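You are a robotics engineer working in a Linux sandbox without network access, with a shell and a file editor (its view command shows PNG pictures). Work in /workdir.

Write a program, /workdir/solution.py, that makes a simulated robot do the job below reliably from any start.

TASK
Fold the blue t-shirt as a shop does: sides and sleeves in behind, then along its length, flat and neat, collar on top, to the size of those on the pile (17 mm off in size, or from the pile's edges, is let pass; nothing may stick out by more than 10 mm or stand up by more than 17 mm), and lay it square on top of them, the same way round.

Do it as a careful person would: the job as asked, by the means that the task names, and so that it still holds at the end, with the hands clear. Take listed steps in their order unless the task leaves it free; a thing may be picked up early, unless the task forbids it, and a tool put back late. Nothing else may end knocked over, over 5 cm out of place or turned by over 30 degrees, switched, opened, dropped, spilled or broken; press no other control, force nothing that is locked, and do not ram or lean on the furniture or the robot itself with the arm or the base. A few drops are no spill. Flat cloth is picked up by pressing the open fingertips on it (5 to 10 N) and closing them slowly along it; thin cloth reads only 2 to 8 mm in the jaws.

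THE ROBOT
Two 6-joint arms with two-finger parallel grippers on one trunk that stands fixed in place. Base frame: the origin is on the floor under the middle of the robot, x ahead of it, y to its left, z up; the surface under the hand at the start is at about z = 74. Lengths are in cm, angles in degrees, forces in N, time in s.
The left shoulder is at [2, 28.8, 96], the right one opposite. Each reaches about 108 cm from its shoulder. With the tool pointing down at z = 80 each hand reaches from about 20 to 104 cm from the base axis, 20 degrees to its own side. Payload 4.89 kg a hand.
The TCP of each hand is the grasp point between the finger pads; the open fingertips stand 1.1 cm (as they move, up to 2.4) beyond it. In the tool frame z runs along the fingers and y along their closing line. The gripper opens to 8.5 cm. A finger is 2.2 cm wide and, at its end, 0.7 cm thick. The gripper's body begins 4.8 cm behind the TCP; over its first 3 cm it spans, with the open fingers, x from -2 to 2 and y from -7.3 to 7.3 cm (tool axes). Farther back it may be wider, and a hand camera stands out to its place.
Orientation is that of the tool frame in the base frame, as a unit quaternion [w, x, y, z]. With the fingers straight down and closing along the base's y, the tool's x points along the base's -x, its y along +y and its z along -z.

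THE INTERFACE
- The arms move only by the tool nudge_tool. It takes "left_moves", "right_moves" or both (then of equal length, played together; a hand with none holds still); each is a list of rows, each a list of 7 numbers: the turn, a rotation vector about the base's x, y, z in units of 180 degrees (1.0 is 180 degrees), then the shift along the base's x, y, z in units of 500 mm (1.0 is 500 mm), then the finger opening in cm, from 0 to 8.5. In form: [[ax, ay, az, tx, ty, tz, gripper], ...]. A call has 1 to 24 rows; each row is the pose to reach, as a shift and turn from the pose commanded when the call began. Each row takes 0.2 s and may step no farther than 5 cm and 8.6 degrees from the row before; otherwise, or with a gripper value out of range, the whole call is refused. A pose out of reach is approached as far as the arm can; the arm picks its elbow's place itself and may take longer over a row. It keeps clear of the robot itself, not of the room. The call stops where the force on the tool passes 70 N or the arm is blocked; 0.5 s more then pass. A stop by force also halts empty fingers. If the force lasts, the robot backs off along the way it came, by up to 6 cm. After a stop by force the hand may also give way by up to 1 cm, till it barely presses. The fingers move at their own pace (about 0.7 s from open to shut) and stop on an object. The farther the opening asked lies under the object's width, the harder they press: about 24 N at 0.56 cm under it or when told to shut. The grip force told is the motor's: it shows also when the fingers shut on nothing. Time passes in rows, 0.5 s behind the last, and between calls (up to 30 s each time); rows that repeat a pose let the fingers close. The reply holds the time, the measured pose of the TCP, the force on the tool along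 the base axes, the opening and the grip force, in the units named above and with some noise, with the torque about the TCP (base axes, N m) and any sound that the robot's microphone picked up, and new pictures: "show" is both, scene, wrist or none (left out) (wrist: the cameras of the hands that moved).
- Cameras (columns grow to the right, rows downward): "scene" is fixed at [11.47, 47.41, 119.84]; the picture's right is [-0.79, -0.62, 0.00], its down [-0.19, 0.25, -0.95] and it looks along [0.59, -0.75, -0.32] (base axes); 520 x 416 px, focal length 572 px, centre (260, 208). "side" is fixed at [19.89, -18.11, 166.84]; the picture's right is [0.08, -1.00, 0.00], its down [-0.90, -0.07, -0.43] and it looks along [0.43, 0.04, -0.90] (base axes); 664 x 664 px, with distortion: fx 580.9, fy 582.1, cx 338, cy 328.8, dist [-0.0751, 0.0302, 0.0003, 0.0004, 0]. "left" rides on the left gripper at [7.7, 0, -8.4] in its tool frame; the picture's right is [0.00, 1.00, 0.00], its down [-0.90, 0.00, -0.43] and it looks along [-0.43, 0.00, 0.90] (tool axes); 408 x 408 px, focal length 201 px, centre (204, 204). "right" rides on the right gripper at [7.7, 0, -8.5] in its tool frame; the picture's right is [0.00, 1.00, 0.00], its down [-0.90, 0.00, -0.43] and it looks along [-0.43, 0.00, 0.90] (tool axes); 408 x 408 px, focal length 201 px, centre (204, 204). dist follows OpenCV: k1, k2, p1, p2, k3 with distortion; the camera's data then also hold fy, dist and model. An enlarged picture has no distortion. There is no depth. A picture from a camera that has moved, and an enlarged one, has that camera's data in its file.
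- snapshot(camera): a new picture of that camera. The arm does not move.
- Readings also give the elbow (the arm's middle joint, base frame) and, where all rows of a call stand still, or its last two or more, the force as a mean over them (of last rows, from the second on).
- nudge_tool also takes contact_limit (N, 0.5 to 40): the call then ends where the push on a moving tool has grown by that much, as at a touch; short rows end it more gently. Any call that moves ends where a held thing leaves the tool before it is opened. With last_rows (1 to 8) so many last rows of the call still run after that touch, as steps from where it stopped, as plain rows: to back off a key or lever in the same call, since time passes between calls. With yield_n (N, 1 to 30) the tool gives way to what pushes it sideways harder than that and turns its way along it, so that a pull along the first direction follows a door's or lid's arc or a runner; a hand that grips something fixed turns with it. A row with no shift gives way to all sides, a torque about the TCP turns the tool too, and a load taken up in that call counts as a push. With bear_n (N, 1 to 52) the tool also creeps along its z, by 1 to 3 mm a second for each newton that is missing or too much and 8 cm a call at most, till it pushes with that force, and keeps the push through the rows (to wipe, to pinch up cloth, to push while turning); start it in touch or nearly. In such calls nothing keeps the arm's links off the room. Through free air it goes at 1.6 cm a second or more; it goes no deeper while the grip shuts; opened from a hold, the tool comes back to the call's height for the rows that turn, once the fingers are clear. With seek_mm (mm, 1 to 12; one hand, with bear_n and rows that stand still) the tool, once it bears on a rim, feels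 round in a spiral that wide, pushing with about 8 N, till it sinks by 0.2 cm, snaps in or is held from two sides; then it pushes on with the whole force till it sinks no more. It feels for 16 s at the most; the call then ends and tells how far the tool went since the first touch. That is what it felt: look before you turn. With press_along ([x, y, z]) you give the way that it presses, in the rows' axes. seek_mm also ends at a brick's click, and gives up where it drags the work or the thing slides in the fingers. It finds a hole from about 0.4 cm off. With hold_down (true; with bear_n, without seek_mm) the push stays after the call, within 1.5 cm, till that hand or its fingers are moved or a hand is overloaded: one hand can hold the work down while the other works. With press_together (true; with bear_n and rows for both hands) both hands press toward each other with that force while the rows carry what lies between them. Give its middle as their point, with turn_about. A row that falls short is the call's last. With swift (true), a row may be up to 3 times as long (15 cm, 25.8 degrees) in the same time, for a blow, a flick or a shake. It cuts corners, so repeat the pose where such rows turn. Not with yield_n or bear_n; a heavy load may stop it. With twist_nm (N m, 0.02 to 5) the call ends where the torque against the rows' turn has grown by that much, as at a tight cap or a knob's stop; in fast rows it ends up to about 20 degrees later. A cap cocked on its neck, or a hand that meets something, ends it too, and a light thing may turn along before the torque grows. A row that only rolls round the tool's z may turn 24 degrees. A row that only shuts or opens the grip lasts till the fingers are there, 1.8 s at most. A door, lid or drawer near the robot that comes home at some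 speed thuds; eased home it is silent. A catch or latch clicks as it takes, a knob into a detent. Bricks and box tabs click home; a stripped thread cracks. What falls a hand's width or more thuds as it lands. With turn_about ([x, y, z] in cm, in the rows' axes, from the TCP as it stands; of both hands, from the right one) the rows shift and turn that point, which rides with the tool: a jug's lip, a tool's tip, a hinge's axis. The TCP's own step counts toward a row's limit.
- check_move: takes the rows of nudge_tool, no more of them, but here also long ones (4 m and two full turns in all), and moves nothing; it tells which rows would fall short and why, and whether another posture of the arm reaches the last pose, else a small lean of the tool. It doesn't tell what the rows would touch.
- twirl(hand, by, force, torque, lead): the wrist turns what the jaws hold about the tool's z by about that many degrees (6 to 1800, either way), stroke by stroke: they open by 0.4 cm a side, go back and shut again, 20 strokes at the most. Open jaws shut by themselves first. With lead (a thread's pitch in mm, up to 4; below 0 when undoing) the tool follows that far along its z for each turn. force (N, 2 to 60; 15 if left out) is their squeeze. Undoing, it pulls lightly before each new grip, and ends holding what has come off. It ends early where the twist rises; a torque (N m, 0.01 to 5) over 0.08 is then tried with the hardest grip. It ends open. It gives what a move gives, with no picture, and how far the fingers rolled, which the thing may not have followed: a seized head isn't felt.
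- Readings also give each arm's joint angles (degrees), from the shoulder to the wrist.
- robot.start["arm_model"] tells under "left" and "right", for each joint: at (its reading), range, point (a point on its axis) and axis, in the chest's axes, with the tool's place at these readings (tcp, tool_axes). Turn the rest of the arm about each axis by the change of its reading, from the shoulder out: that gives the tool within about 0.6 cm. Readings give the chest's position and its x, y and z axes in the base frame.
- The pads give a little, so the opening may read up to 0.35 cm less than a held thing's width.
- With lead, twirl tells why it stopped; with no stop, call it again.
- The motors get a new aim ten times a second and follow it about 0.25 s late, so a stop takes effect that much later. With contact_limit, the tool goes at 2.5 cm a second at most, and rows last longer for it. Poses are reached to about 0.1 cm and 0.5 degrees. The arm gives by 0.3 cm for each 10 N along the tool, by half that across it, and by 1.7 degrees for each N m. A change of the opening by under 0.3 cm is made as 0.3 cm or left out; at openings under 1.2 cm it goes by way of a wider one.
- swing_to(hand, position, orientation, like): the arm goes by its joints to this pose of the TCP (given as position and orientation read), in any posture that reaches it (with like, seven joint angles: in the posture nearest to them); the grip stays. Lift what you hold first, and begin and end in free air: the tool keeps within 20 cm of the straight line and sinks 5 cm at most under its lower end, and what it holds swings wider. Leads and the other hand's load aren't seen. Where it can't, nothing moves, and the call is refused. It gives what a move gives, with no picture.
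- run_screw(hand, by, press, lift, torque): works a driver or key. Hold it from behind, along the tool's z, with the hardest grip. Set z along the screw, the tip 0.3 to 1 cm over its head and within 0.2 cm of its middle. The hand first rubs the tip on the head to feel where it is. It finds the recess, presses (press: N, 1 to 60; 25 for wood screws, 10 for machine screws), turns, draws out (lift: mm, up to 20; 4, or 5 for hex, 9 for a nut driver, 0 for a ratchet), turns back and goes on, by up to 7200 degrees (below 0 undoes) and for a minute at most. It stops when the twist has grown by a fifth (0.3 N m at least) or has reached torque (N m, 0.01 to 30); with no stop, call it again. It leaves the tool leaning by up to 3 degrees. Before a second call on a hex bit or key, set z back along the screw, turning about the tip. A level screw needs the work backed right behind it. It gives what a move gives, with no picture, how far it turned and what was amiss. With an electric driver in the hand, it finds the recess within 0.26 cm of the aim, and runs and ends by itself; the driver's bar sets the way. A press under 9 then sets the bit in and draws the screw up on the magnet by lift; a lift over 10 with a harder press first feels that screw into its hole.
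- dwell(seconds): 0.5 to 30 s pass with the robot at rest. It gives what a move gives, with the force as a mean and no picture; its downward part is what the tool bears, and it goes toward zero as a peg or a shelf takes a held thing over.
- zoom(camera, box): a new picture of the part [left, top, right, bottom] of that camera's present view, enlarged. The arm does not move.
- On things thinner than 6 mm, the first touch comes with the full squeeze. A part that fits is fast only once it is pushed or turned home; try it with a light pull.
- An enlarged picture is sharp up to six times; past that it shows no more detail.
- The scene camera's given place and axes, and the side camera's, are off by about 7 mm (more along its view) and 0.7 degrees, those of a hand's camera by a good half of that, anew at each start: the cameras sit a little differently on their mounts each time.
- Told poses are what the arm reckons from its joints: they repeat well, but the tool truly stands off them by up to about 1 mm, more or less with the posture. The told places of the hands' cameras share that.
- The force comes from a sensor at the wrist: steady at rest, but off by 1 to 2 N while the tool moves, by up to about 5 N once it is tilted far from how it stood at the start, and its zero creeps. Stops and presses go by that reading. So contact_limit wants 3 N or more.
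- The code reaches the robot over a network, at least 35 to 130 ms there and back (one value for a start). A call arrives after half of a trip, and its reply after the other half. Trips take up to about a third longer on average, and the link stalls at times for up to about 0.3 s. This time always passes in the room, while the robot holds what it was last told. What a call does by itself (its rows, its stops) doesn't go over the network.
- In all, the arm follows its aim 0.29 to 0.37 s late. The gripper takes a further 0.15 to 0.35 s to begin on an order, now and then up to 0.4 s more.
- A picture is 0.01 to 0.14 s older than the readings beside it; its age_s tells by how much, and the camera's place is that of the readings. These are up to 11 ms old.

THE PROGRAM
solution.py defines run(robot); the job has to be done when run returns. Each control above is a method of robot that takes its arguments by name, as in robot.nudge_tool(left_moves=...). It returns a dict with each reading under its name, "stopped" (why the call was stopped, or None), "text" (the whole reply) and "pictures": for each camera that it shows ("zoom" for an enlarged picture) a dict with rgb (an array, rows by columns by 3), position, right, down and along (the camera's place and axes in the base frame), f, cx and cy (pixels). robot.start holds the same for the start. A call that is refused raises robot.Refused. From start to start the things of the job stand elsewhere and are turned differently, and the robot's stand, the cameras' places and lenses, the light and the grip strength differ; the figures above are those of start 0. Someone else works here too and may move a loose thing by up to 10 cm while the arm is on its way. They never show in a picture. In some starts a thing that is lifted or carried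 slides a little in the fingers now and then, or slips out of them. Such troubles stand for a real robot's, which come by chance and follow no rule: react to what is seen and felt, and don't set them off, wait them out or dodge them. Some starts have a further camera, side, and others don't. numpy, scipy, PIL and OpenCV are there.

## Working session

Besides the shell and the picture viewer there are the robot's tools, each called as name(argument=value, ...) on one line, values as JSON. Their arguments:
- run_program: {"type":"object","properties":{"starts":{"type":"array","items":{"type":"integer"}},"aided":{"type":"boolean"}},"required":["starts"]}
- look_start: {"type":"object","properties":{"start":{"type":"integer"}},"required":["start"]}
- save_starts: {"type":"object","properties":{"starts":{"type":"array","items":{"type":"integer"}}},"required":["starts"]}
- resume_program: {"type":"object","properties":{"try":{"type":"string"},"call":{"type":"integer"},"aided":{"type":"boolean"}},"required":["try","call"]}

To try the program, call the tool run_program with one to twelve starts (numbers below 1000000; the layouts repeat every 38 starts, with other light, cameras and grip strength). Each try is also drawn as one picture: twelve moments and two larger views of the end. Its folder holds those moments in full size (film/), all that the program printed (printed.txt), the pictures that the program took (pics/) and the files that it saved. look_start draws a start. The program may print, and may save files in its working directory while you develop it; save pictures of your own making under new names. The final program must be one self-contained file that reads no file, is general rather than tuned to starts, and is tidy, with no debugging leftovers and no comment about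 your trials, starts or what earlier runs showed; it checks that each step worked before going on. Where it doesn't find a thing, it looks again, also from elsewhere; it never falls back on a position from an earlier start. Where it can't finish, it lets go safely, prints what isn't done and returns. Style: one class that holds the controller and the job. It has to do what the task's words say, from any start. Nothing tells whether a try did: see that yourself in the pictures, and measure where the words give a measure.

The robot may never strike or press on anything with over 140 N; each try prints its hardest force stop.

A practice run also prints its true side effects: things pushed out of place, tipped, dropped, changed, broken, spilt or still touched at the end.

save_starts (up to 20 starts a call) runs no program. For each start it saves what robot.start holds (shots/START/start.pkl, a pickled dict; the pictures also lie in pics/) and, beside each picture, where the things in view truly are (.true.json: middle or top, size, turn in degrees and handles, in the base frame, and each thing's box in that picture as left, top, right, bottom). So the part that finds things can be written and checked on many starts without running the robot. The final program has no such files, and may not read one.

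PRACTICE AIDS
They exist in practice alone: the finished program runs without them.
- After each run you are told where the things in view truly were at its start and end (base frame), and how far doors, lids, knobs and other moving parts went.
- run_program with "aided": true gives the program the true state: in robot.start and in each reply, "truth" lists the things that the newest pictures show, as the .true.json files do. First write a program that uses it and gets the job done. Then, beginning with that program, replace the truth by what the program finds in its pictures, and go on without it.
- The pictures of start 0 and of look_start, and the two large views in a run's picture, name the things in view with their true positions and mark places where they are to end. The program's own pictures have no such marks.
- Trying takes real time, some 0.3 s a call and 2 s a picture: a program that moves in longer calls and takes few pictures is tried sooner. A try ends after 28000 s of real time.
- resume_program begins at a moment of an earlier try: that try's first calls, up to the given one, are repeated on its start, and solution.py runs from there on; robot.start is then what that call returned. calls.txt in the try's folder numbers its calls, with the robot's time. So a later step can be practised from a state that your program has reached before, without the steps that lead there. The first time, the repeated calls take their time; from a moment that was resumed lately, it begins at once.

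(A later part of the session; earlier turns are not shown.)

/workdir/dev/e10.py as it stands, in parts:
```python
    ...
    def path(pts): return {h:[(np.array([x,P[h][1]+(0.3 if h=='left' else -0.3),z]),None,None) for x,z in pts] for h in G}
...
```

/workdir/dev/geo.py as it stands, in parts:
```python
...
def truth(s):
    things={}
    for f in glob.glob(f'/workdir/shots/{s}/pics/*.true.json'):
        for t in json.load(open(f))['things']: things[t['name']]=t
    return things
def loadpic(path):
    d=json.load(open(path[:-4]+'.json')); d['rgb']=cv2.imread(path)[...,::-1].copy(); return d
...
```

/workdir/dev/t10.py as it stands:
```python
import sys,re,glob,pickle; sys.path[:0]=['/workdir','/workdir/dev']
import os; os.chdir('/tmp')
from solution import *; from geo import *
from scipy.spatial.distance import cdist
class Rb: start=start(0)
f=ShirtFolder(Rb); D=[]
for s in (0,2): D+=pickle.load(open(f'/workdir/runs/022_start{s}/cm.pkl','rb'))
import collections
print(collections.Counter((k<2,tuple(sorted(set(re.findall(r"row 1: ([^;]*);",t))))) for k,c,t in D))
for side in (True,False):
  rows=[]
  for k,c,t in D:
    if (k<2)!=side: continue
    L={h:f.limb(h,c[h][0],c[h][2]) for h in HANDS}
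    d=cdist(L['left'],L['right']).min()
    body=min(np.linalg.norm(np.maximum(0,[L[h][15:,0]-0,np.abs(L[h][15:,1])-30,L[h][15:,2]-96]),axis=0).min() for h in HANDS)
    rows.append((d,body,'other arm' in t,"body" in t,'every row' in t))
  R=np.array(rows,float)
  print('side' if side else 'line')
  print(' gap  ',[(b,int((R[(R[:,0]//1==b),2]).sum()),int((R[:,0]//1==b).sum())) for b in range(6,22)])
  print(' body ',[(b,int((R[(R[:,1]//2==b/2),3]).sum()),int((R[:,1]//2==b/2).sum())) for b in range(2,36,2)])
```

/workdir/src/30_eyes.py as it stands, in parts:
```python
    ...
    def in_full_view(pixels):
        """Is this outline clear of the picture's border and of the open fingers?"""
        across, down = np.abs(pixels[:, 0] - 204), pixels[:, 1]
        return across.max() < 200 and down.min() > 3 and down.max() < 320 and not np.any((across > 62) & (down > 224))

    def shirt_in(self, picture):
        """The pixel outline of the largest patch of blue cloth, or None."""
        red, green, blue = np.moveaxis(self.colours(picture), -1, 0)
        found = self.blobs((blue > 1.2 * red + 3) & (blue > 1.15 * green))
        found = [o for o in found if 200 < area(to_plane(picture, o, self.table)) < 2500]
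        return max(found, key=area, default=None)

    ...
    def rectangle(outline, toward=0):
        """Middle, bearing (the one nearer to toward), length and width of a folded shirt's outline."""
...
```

View /workdir/out/a.png

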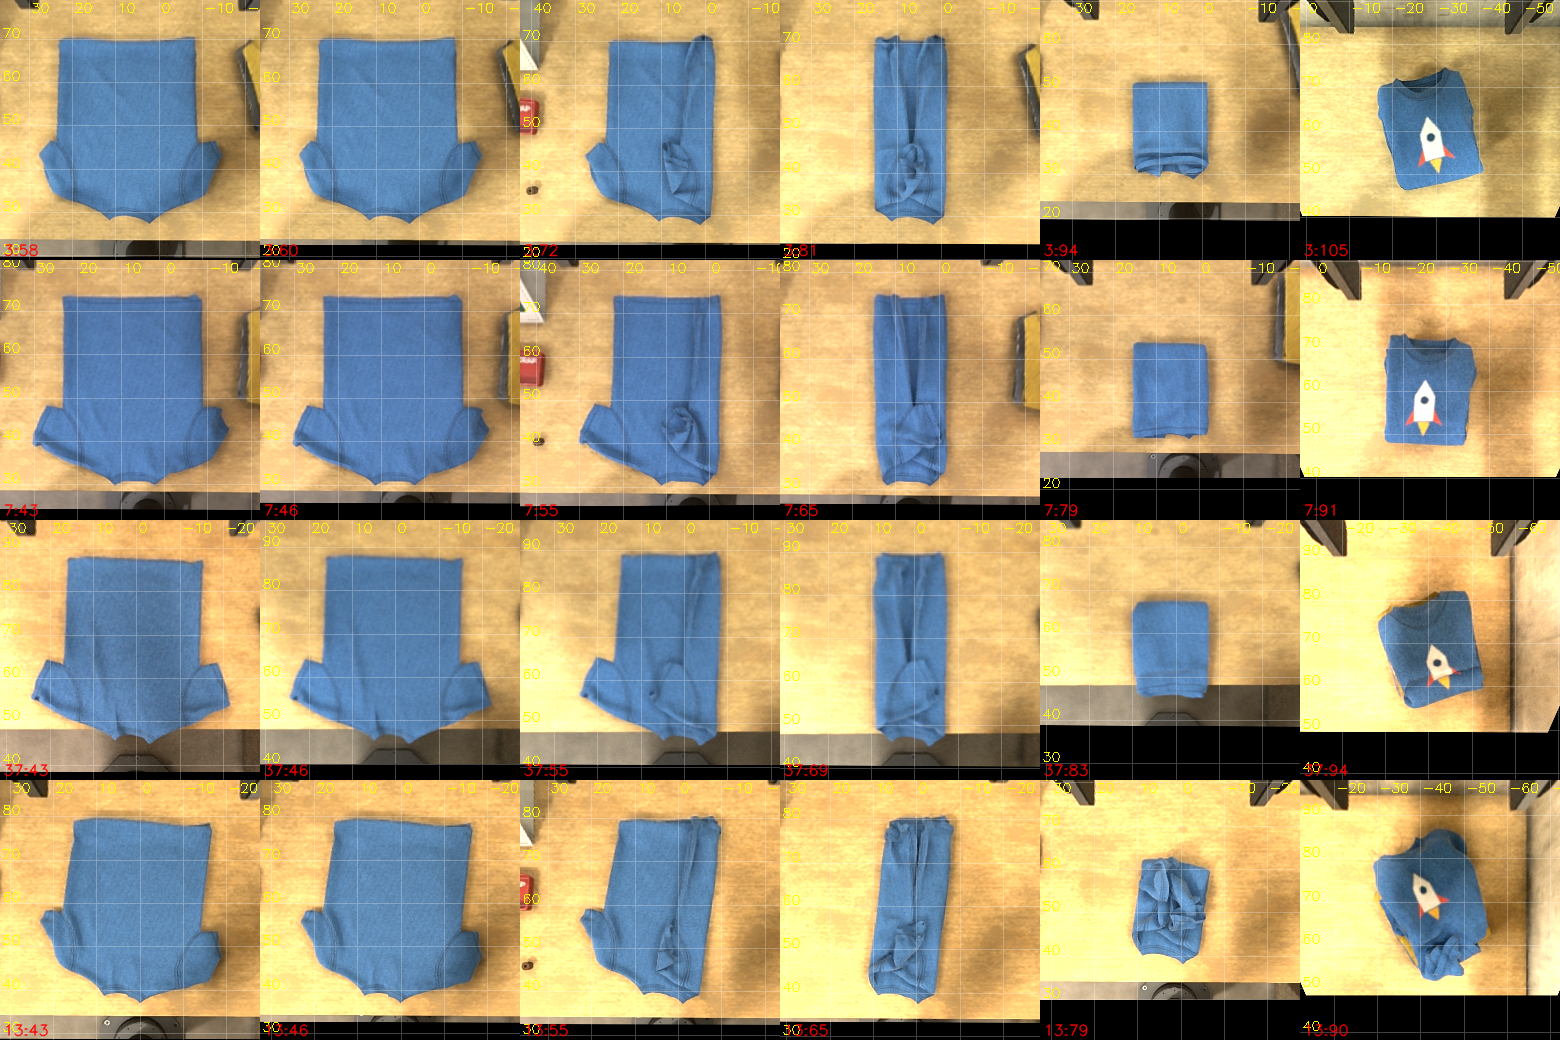

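```bash
cd /workdir; for s in 3 7 37 0 9 30 32 16; do echo == $s; grep -e "^    T" -e "  >" runs/021_start$s/log.txt | awk '/^    T/{n=NF; printf "[%s] ", $(n-1)} /  >/{printf "%s\n", $2}' | tr '\n' ' '; echo; done; python - <<'E'
import sys,json; sys.path.insert(0,'dev')
from geo import *
for k,t in truth(3).items():
    if 'shirt' in k or 'pile' in k: print(k,{a:b for a,b in t.items() if a not in('box',)})
E
cat dev/t11.py | head -60
```

```text
== 3
[81.3] [81.3] [81.3] [81.3] [81.3] bench [81.3] fit [77.4] fit [76.7] fit [76.8] fit [76.8] side [77.6] side [78.6] strip [78.0] [78.0] [78.0] package leans [82.3] final 
== 7
[81.3] [81.3] [81.3] [81.3] [81.3] bench [81.3] fit [78.5] fit [76.6] fit [76.6] side [77.2] side [77.3] strip [77.7] [77.7] [77.7] package leans [82.2] final 
== 37
[81.3] [81.3] [81.3] [81.3] [81.3] bench [81.3] fit [78.6] fit [76.4] fit [76.4] side [76.5] side [77.8] [77.8] strip [78.5] [78.5] [78.5] package leans [82.1] final 
== 0
[81.3] [81.3] [81.3] [81.3] [81.3] bench [81.3] fit [77.6] fit [77.2] fit [77.2] side [77.4] side [78.2] strip [77.9] [77.9] [77.9] package leans 
== 9
[81.3] [81.3] [81.3] [81.3] [81.3] bench [81.3] fit [78.1] fit [76.0] fit [76.0] side [77.8] side [77.5] [77.5] [77.5] [77.5] [77.5] [77.5] [77.5] [77.5] [77.5] [77.5] strip 
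== 30
[81.3] [81.3] [81.3] [81.3] [81.3] bench [81.3] fit [77.9] fit [77.3] fit [77.0] fit [77.0] side [77.2] side [78.9] strip [78.4] [78.4] [78.4] package leans 
== 32
[81.3] [81.3] [81.3] [81.3] [81.3] bench [81.3] fit [77.5] fit [77.0] fit [77.0] side [77.4] side [78.4] strip [78.3] [78.3] [78.3] package leans 
== 16
[81.3] [81.3] [81.3] [81.3] [81.3] [81.3] bench [81.3] fit [76.9] fit [76.7] fit [76.7] side [77.6] side [78.3] strip [78.2] [78.2] [78.2] package leans 
blue t-shirt {'name': 'blue t-shirt', 'centre': [51.6, -2.3, 76.6], 'corners': [[41.3, 3.3, 74.5], [44.0, -8.9, 77.1], [59.6, -13.1, 74.7], [57.0, 7.8, 74.8]], 'top_z': 81.3, 'own_corners': [[53.2, -3.3, 74.1], [51.0, 3.0, 74.1], [49.5, 6.9, 74.5], [56.7, -10.8, 74.1]], 'lies_open': 0.24, 'neck': [53.7, 9.0, 74.1]}
folded yellow t-shirt {'name': 'folded yellow t-shirt', 'centre': [60.1, -28.1, 77.1], 'size': [18.9, 22.9, 2.1], 'yaw': -75.0, 'tilt': 0, 'foot_top_z': [76.1, 78.2]}
folded grey t-shirt {'name': 'folded grey t-shirt', 'centre': [61.1, -26.8, 75.0], 'size': [18.9, 22.9, 2.1], 'yaw': -78.0, 'tilt': 0, 'foot_top_z': [73.8, 76.2]}
exec(open('/workdir/dev/t10.py').read().split("import collections")[0])
R=[]
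for k,c,t in D:
    for h in HANDS:
        m=re.search(h+r" hand[^\n]*",t); bad=bool(m and 'body' in m.group(0))
        e,j,w=f.wrist(h,c[h][0],c[h][2]); R.append((bad,np.linalg.norm(e),e[0]+2,np.hypot(*e[:2]),e[2],np.linalg.norm(c[h][2]),c[h][0][0],h=='left'))
R=np.array(R,float); np.set_printoptions(suppress=True,precision=0,linewidth=150)
print([t for k,c,t in D if 'body' in t][0][:600])
B=R[R[:,0]>0]; print(B[np.argsort(-B[:,1])][:14]); G=R[R[:,0]==0]; print(G[np.argsort(G[:,1])][:14])
print([(b,int(R[R[:,1]//2==b/2,0].sum()),int((R[:,1]//2==b/2).sum())) for b in range(8,40,2)])
```

View /workdir/runs/021_start7/film.png

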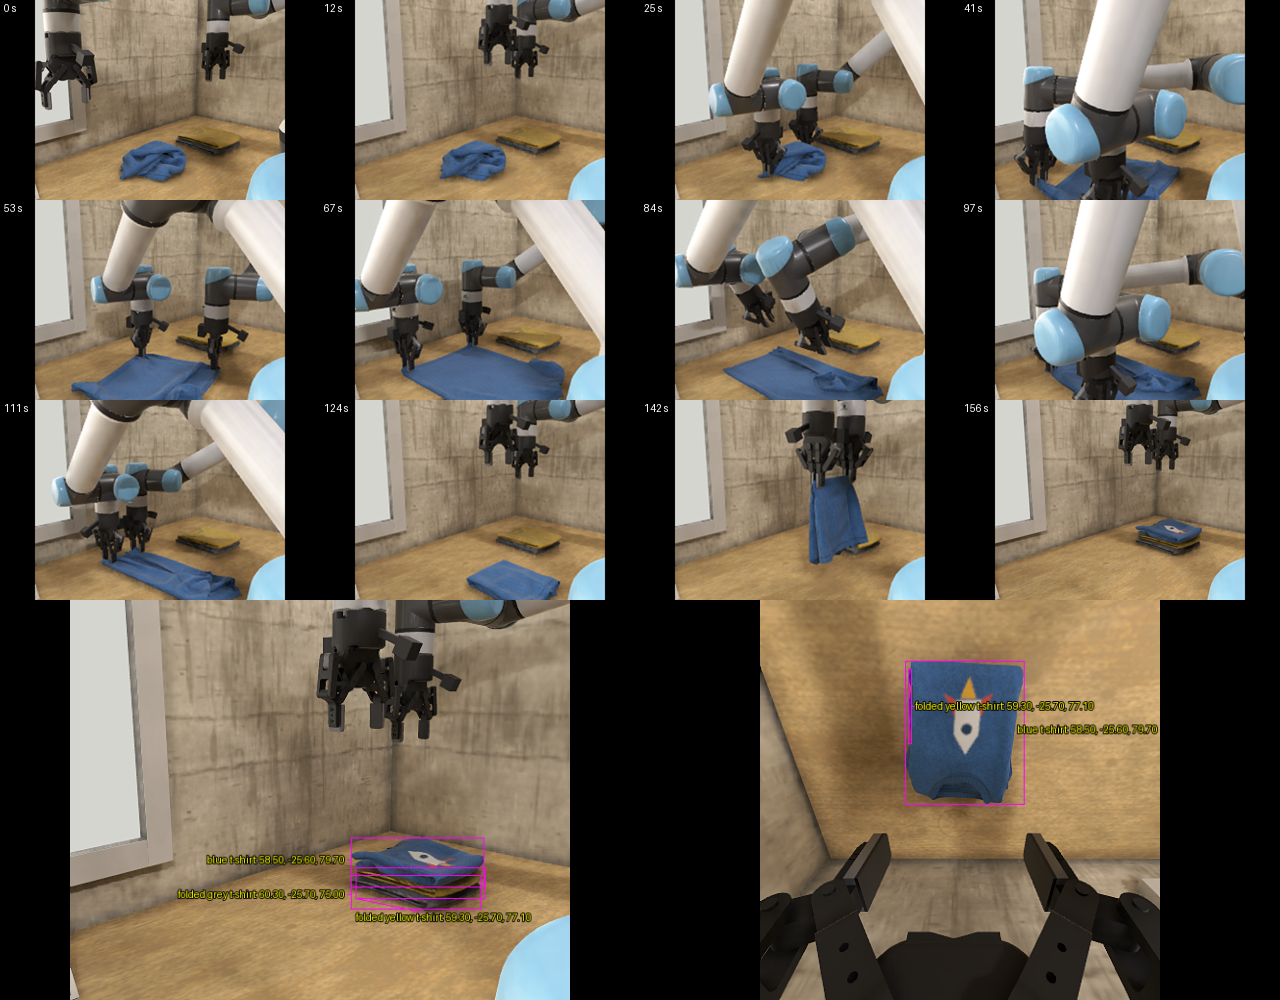

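```bash
cd /workdir; for s in 13 2 7 37 0 30 32 16; do echo == $s; grep -v "^    T" runs/021_start$s/log.txt | grep -A3 -e "> strip" | cut -c1-150; done; echo; grep -v "^    T" runs/021_start37/log.txt | grep -A12 -e "> package" | cut -c1-190; grep "^    T" runs/021_start37/log.txt | tail -2;  grep "^    T" runs/021_start7/log.txt | tail -2; ls runs/021_start37/film; G=1 H=25 N=5 python dev/seq.py 021 10 300 2 0 30 32 16
```

```text
== 13
  > strip [59.71, 1.57] 173.5 42.0 15.21
[50] nudg pinch<turn_over t=110 |l [69.4, 7.0, 77.1] F1 w3.48 g0 |r [75.0, -6.4, 77.1] F3 w3.48 g0
[51] nudg pinch<turn_over t=116 |l [69.4, 6.9, 76.9] F8 w0.44 g7 |r [75.1, -6.4, 77.1] F6 w0.6 g4
[52] nudg carry<turn_over t=119 |l [54.1, 8.7, 77.8] F2 w0.36 g6 |r [45.7, -3.1, 77.8] F2 w0.28 g30
== 2
  > strip [46.71, 1.83] 177.0 42.43 16.14
[50] nudg pinch<turn_over t=123 |l [64.0, 7.3, 77.1] F2 w3.56 g0 |r [65.0, -5.4, 77.1] F1 w3.56 g0
[51] nudg pinch<turn_over t=129 |l [64.0, 7.3, 77.0] F7 w0.65 g16 |r [65.1, -5.3, 77.0] F8 w0.76 g7
[52] nudg carry<turn_over t=133 |l [32.4, 9.0, 77.9] F4 w0.58 g28 |r [30.0, -3.6, 77.9] F2 w0.68 g5
== 7
  > strip [52.91, 6.73] 180.5 43.08 16.41
[50] nudg pinch<turn_over t=111 |l [73.1, 13.2, 77.0] F1 w3.53 g0 |r [72.8, 0.6, 77.1] F1 w3.57 g0
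[51] nudg pinch<turn_over t=114 |l [73.1, 13.2, 76.8] F6 w0.34 g28 |r [72.9, 0.6, 76.8] F8 w0.53 g17
[52] nudg carry<turn_over t=118 |l [34.3, 12.9, 77.8] F2 w0.3 g28 |r [34.7, 0.3, 77.8] F3 w0.46 g28
== 37
  > strip [67.51, 1.11] 180.0 43.5 16.16
[54] nudg pinch<turn_over t=116 |l [87.7, 7.3, 77.0] F1 w3.57 g0 |r [87.5, -5.3, 77.1] F0 w3.49 g0
[55] nudg pinch<turn_over t=119 |l [87.8, 7.3, 76.7] F7 w0.63 g15 |r [87.6, -5.3, 76.9] F7 w0.63 g18
[56] nudg carry<turn_over t=123 |l [48.4, 7.4, 77.8] F1 w0.53 g24 |r [48.6, -5.3, 77.7] F3 w0.57 g15
== 0
  > strip [57.62, 1.34] 179.0 44.72 17.16
[50] nudg pinch<turn_over t=108 |l [78.3, 7.1, 77.1] F1 w3.47 g0 |r [77.4, -5.4, 77.1] F1 w3.47 g0
[51] nudg pinch<turn_over t=111 |l [78.4, 7.1, 76.8] F8 w0.36 g24 |r [77.4, -5.4, 76.9] F7 w0.56 g24
[52] nudg carry<turn_over t=115 |l [37.0, 7.9, 77.8] F1 w0.32 g24 |r [37.7, -4.8, 77.8] F3 w0.52 g24
== 30
  > strip [49.26, 0.39] 181.0 44.13 16.86
[60] nudg pinch<turn_over t=134 |l [69.7, 7.0, 77.1] F0 w3.53 g0 |r [69.3, -5.6, 77.0] F2 w3.53 g1
[61] nudg pinch<turn_over t=137 |l [69.6, 6.9, 76.8] F7 w0.23 g43 |r [69.3, -5.5, 76.8] F7 w0.26 g42
[62] nudg carry<turn_over t=141 |l [29.2, 6.4, 77.9] F1 w0.23 g44 |r [30.0, -6.3, 77.9] F2 w0.23 g43
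== 32
  > strip [46.88, -5.73] 183.0 42.83 16.19
[50] nudg pinch<turn_over t=113 |l [66.6, 1.4, 77.1] F1 w3.48 g0 |r [67.0, -11.1, 77.0] F1 w3.48 g0
[51] nudg pinch<turn_over t=115 |l [66.6, 1.4, 76.8] F7 w0.36 g21 |r [67.0, -11.1, 76.8] F6 w0.39 g20
[52] nudg carry<turn_over t=119 |l [28.4, -0.4, 77.8] F5 w0.36 g21 |r [29.4, -13.2, 77.8] F1 w0.36 g21
== 16
  > strip [46.72, 0.03] 179.5 43.41 16.11
[52] nudg pinch<turn_over t=119 |l [66.9, 6.1, 77.1] F1 w3.55 g0 |r [66.9, -6.5, 77.1] F1 w3.52 g0
[53] nudg pinch<turn_over t=121 |l [66.8, 6.1, 76.8] F9 w0.35 g28 |r [66.9, -6.5, 76.8] F7 w0.4 g28
[54] nudg carry<turn_over t=125 |l [28.0, 6.5, 77.8] F1 w0.35 g29 |r [27.8, -6.2, 77.8] F2 w0.4 g29

  > package [56.36, 1.48] 179.5 21.47 17.1 pile [69.04, -39.56] 16.5 21.56 17.93
  > leans [[40.0, -12.0], [36.0, -12.0], [28.0, -12.0], [24.0, -12.0], [32.0, -16.0], [40.0, -16.0]]
[65] nudg pinch<lay_on_pile t=137 |l [65.4, 8.1, 77.8] F1 w4.51 g0 |r [65.3, -5.2, 77.8] F1 w4.51 g0
[66] nudg pinch<lay_on_pile t=140 |l [65.4, 8.1, 77.3] F7 w0.71 g15 |r [65.3, -5.2, 77.2] F7 w0.8 g20
[67] nudg carry<lay_on_pile t=143 |l [57.3, 8.3, 105.1] F1 w0.63 g13 |r [57.3, -5.2, 105.2] F1 w0.8 g19
[68] nudg carry<lay_on_pile t=147 |l [78.0, -28.8, 103.0] F3 w0.53 g24 |r [81.9, -42.0, 103.0] F5 w0.76 g18
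[69] nudg carry<lay_on_pile t=150 |l [57.0, -34.8, 81.6] F3 w0.53 g24 |r [60.8, -48.1, 81.6] F5 w0.76 g19
[70] nudg let_go<lay_on_pile t=152 |l [56.9, -34.8, 81.6] F1 w3.04 g0 |r [60.9, -48.2, 81.5] F3 w2.96 g0
[71] nudg let_go<lay_on_pile t=153 |l [55.1, -35.3, 92.5] F1 w3.0 g0 |r [59.2, -48.6, 92.6] F2 w2.96 g0
[72] nudg look<find t=157 |l [52.0, -9.2, 108.6] F1 w8.53 g0 |r [71.2, -38.2, 104.4] F0 w8.53 g0
[73] snap look<find t=0
  > final [67.8, -40.73] 18.5 20.01 18.41
    T [[47.3, 3.4, 72.8], [46.2, -3.7, 73.6], [56.8, 6.1, 75.7], [56.8, -5.5, 75.5]] [48.5, 1.0, 74.2] 78.5 0.24
    T [[75.5, -33.6, 79.0], [78.4, -42.8, 79.6], [71.7, -35.2, 80.3], [72.2, -44.8, 80.0]] [77.5, -37.8, 78.5] 82.1 0.25
    T [[32.1, 9.5, 74.2], [32.8, 4.5, 74.4], [44.8, 9.6, 75.6], [41.8, 1.5, 75.1]] [32.9, 7.9, 74.2] 77.7 0.25
    T [[69.1, -21.2, 78.7], [64.3, -31.7, 80.9], [60.0, -22.6, 79.4], [61.7, -30.6, 81.1]] [70.1, -25.7, 78.3] 82.2 0.26
00_0s.png
01_12s.png
02_27s.png
03_40s.png
04_54s.png
05_68s.png
06_81s.png
07_96s.png
08_107s.png
09_123s.png
10_140s.png
11_157s.png
```

View /workdir/out/a.png

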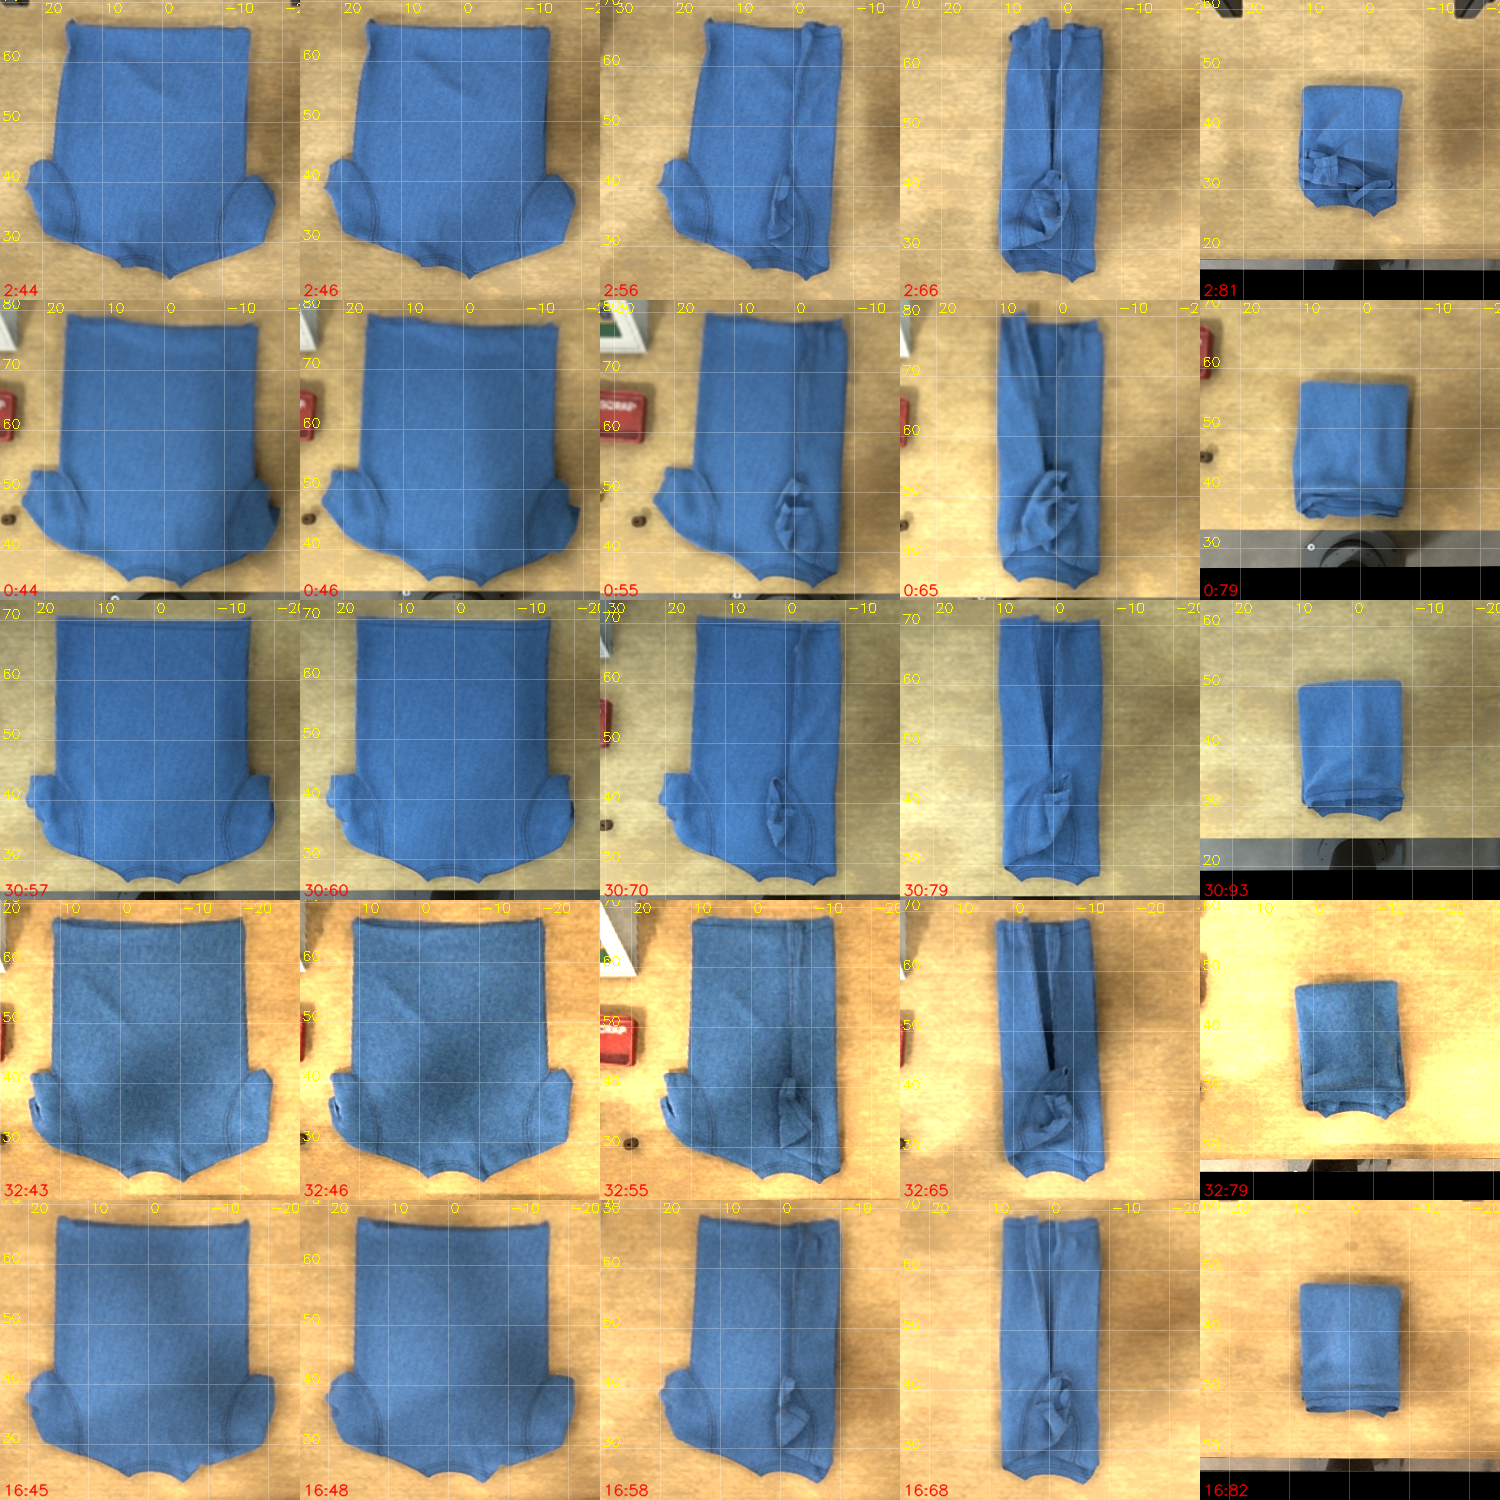

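```bash
cd /workdir; cat > dev/t12.py <<'E'
# widths along strips and packages: t12.py run starts...
import sys,re,glob,os; sys.path[:0]=['/workdir','/workdir/dev']
import numpy as np
from geo import *
src=''.join(open(f).read() for f in sorted(glob.glob('/workdir/src/*.py'))); S={}; exec(src,S)
f=S['ShirtFolder'].__new__(S['ShirtFolder']); f.table=74.
for s in sys.argv[2:]:
    for p in sorted(glob.glob(f'/workdir/runs/{sys.argv[1]}_start{s}/pics/*.png')):
        if int(os.path.basename(p)[:3])<45 or 'side' in p or 'scene' in p or 'zoom' in p: continue
        P=loadpic(p); o=f.shirt_in(P)
        if o is None or not f.in_full_view(o): continue
        o=S['to_plane'](P,o,74.8); m,w,l,wd=f.rectangle(o,180)
        if wd>21 or m[1]<-20: continue
        u,v=((S['along_line'](np.r_[o,o[:1]],.2)-m)@S['axes'](w).T).T
        print(s,os.path.basename(p)[:3],round(l,1),round(wd,1),[round(float(np.ptp(v[abs(u+l/2-a)<.5])),1) for a in np.linspace(2,l-5,6)])
E
python dev/t12.py 021 0 13 30 2 16 9 3 32 37 7
```

```text
0 065 44.7 17.2 [15.8, 17.0, 17.0, 16.3, 16.3, 16.0]
0 079 22.3 18.4 [17.6, 17.7, 17.8, 18.2, 18.5, 18.2]
13 065 42.0 15.2 [13.4, 14.7, 15.0, 14.8, 14.8, 15.1]
13 079 22.8 15.5 [14.9, 14.8, 15.0, 15.5, 15.2, 15.3]
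30 079 44.1 16.9 [16.2, 16.7, 16.4, 16.1, 15.5, 15.7]
30 093 22.9 17.0 [16.9, 16.9, 16.9, 16.6, 16.3, 16.3]
2 066 42.4 16.1 [14.6, 15.6, 15.5, 15.6, 15.7, 15.5]
2 081 20.9 16.4 [16.4, 15.8, 15.9, 16.2, 16.0, 16.1]
16 068 43.4 16.1 [15.0, 15.6, 16.0, 15.8, 15.6, 15.6]
16 082 21.4 16.3 [16.4, 16.1, 16.0, 15.9, 16.0, 15.9]
9 108 39.4 16.2 [15.0, 15.6, 16.3, 15.7, 15.5, 3.0]
3 081 42.1 16.2 [15.3, 16.1, 15.9, 15.7, 15.8, 15.7]
3 094 21.6 16.8 [16.7, 16.7, 16.7, 16.6, 16.6, 16.7]
32 065 42.8 16.2 [15.3, 15.7, 15.7, 15.6, 15.8, 16.1]
32 079 22.4 16.5 [16.3, 16.1, 16.3, 16.3, 16.3, 16.6]
37 069 43.5 16.2 [15.0, 16.0, 15.7, 15.7, 15.5, 15.4]
37 083 21.7 17.3 [17.1, 17.2, 17.3, 17.1, 16.8, 16.4]
7 065 43.1 16.4 [15.7, 16.4, 16.3, 15.9, 15.7, 15.2]
7 079 21.5 17.2 [16.5, 16.9, 17.0, 17.1, 16.9, 17.0]
```

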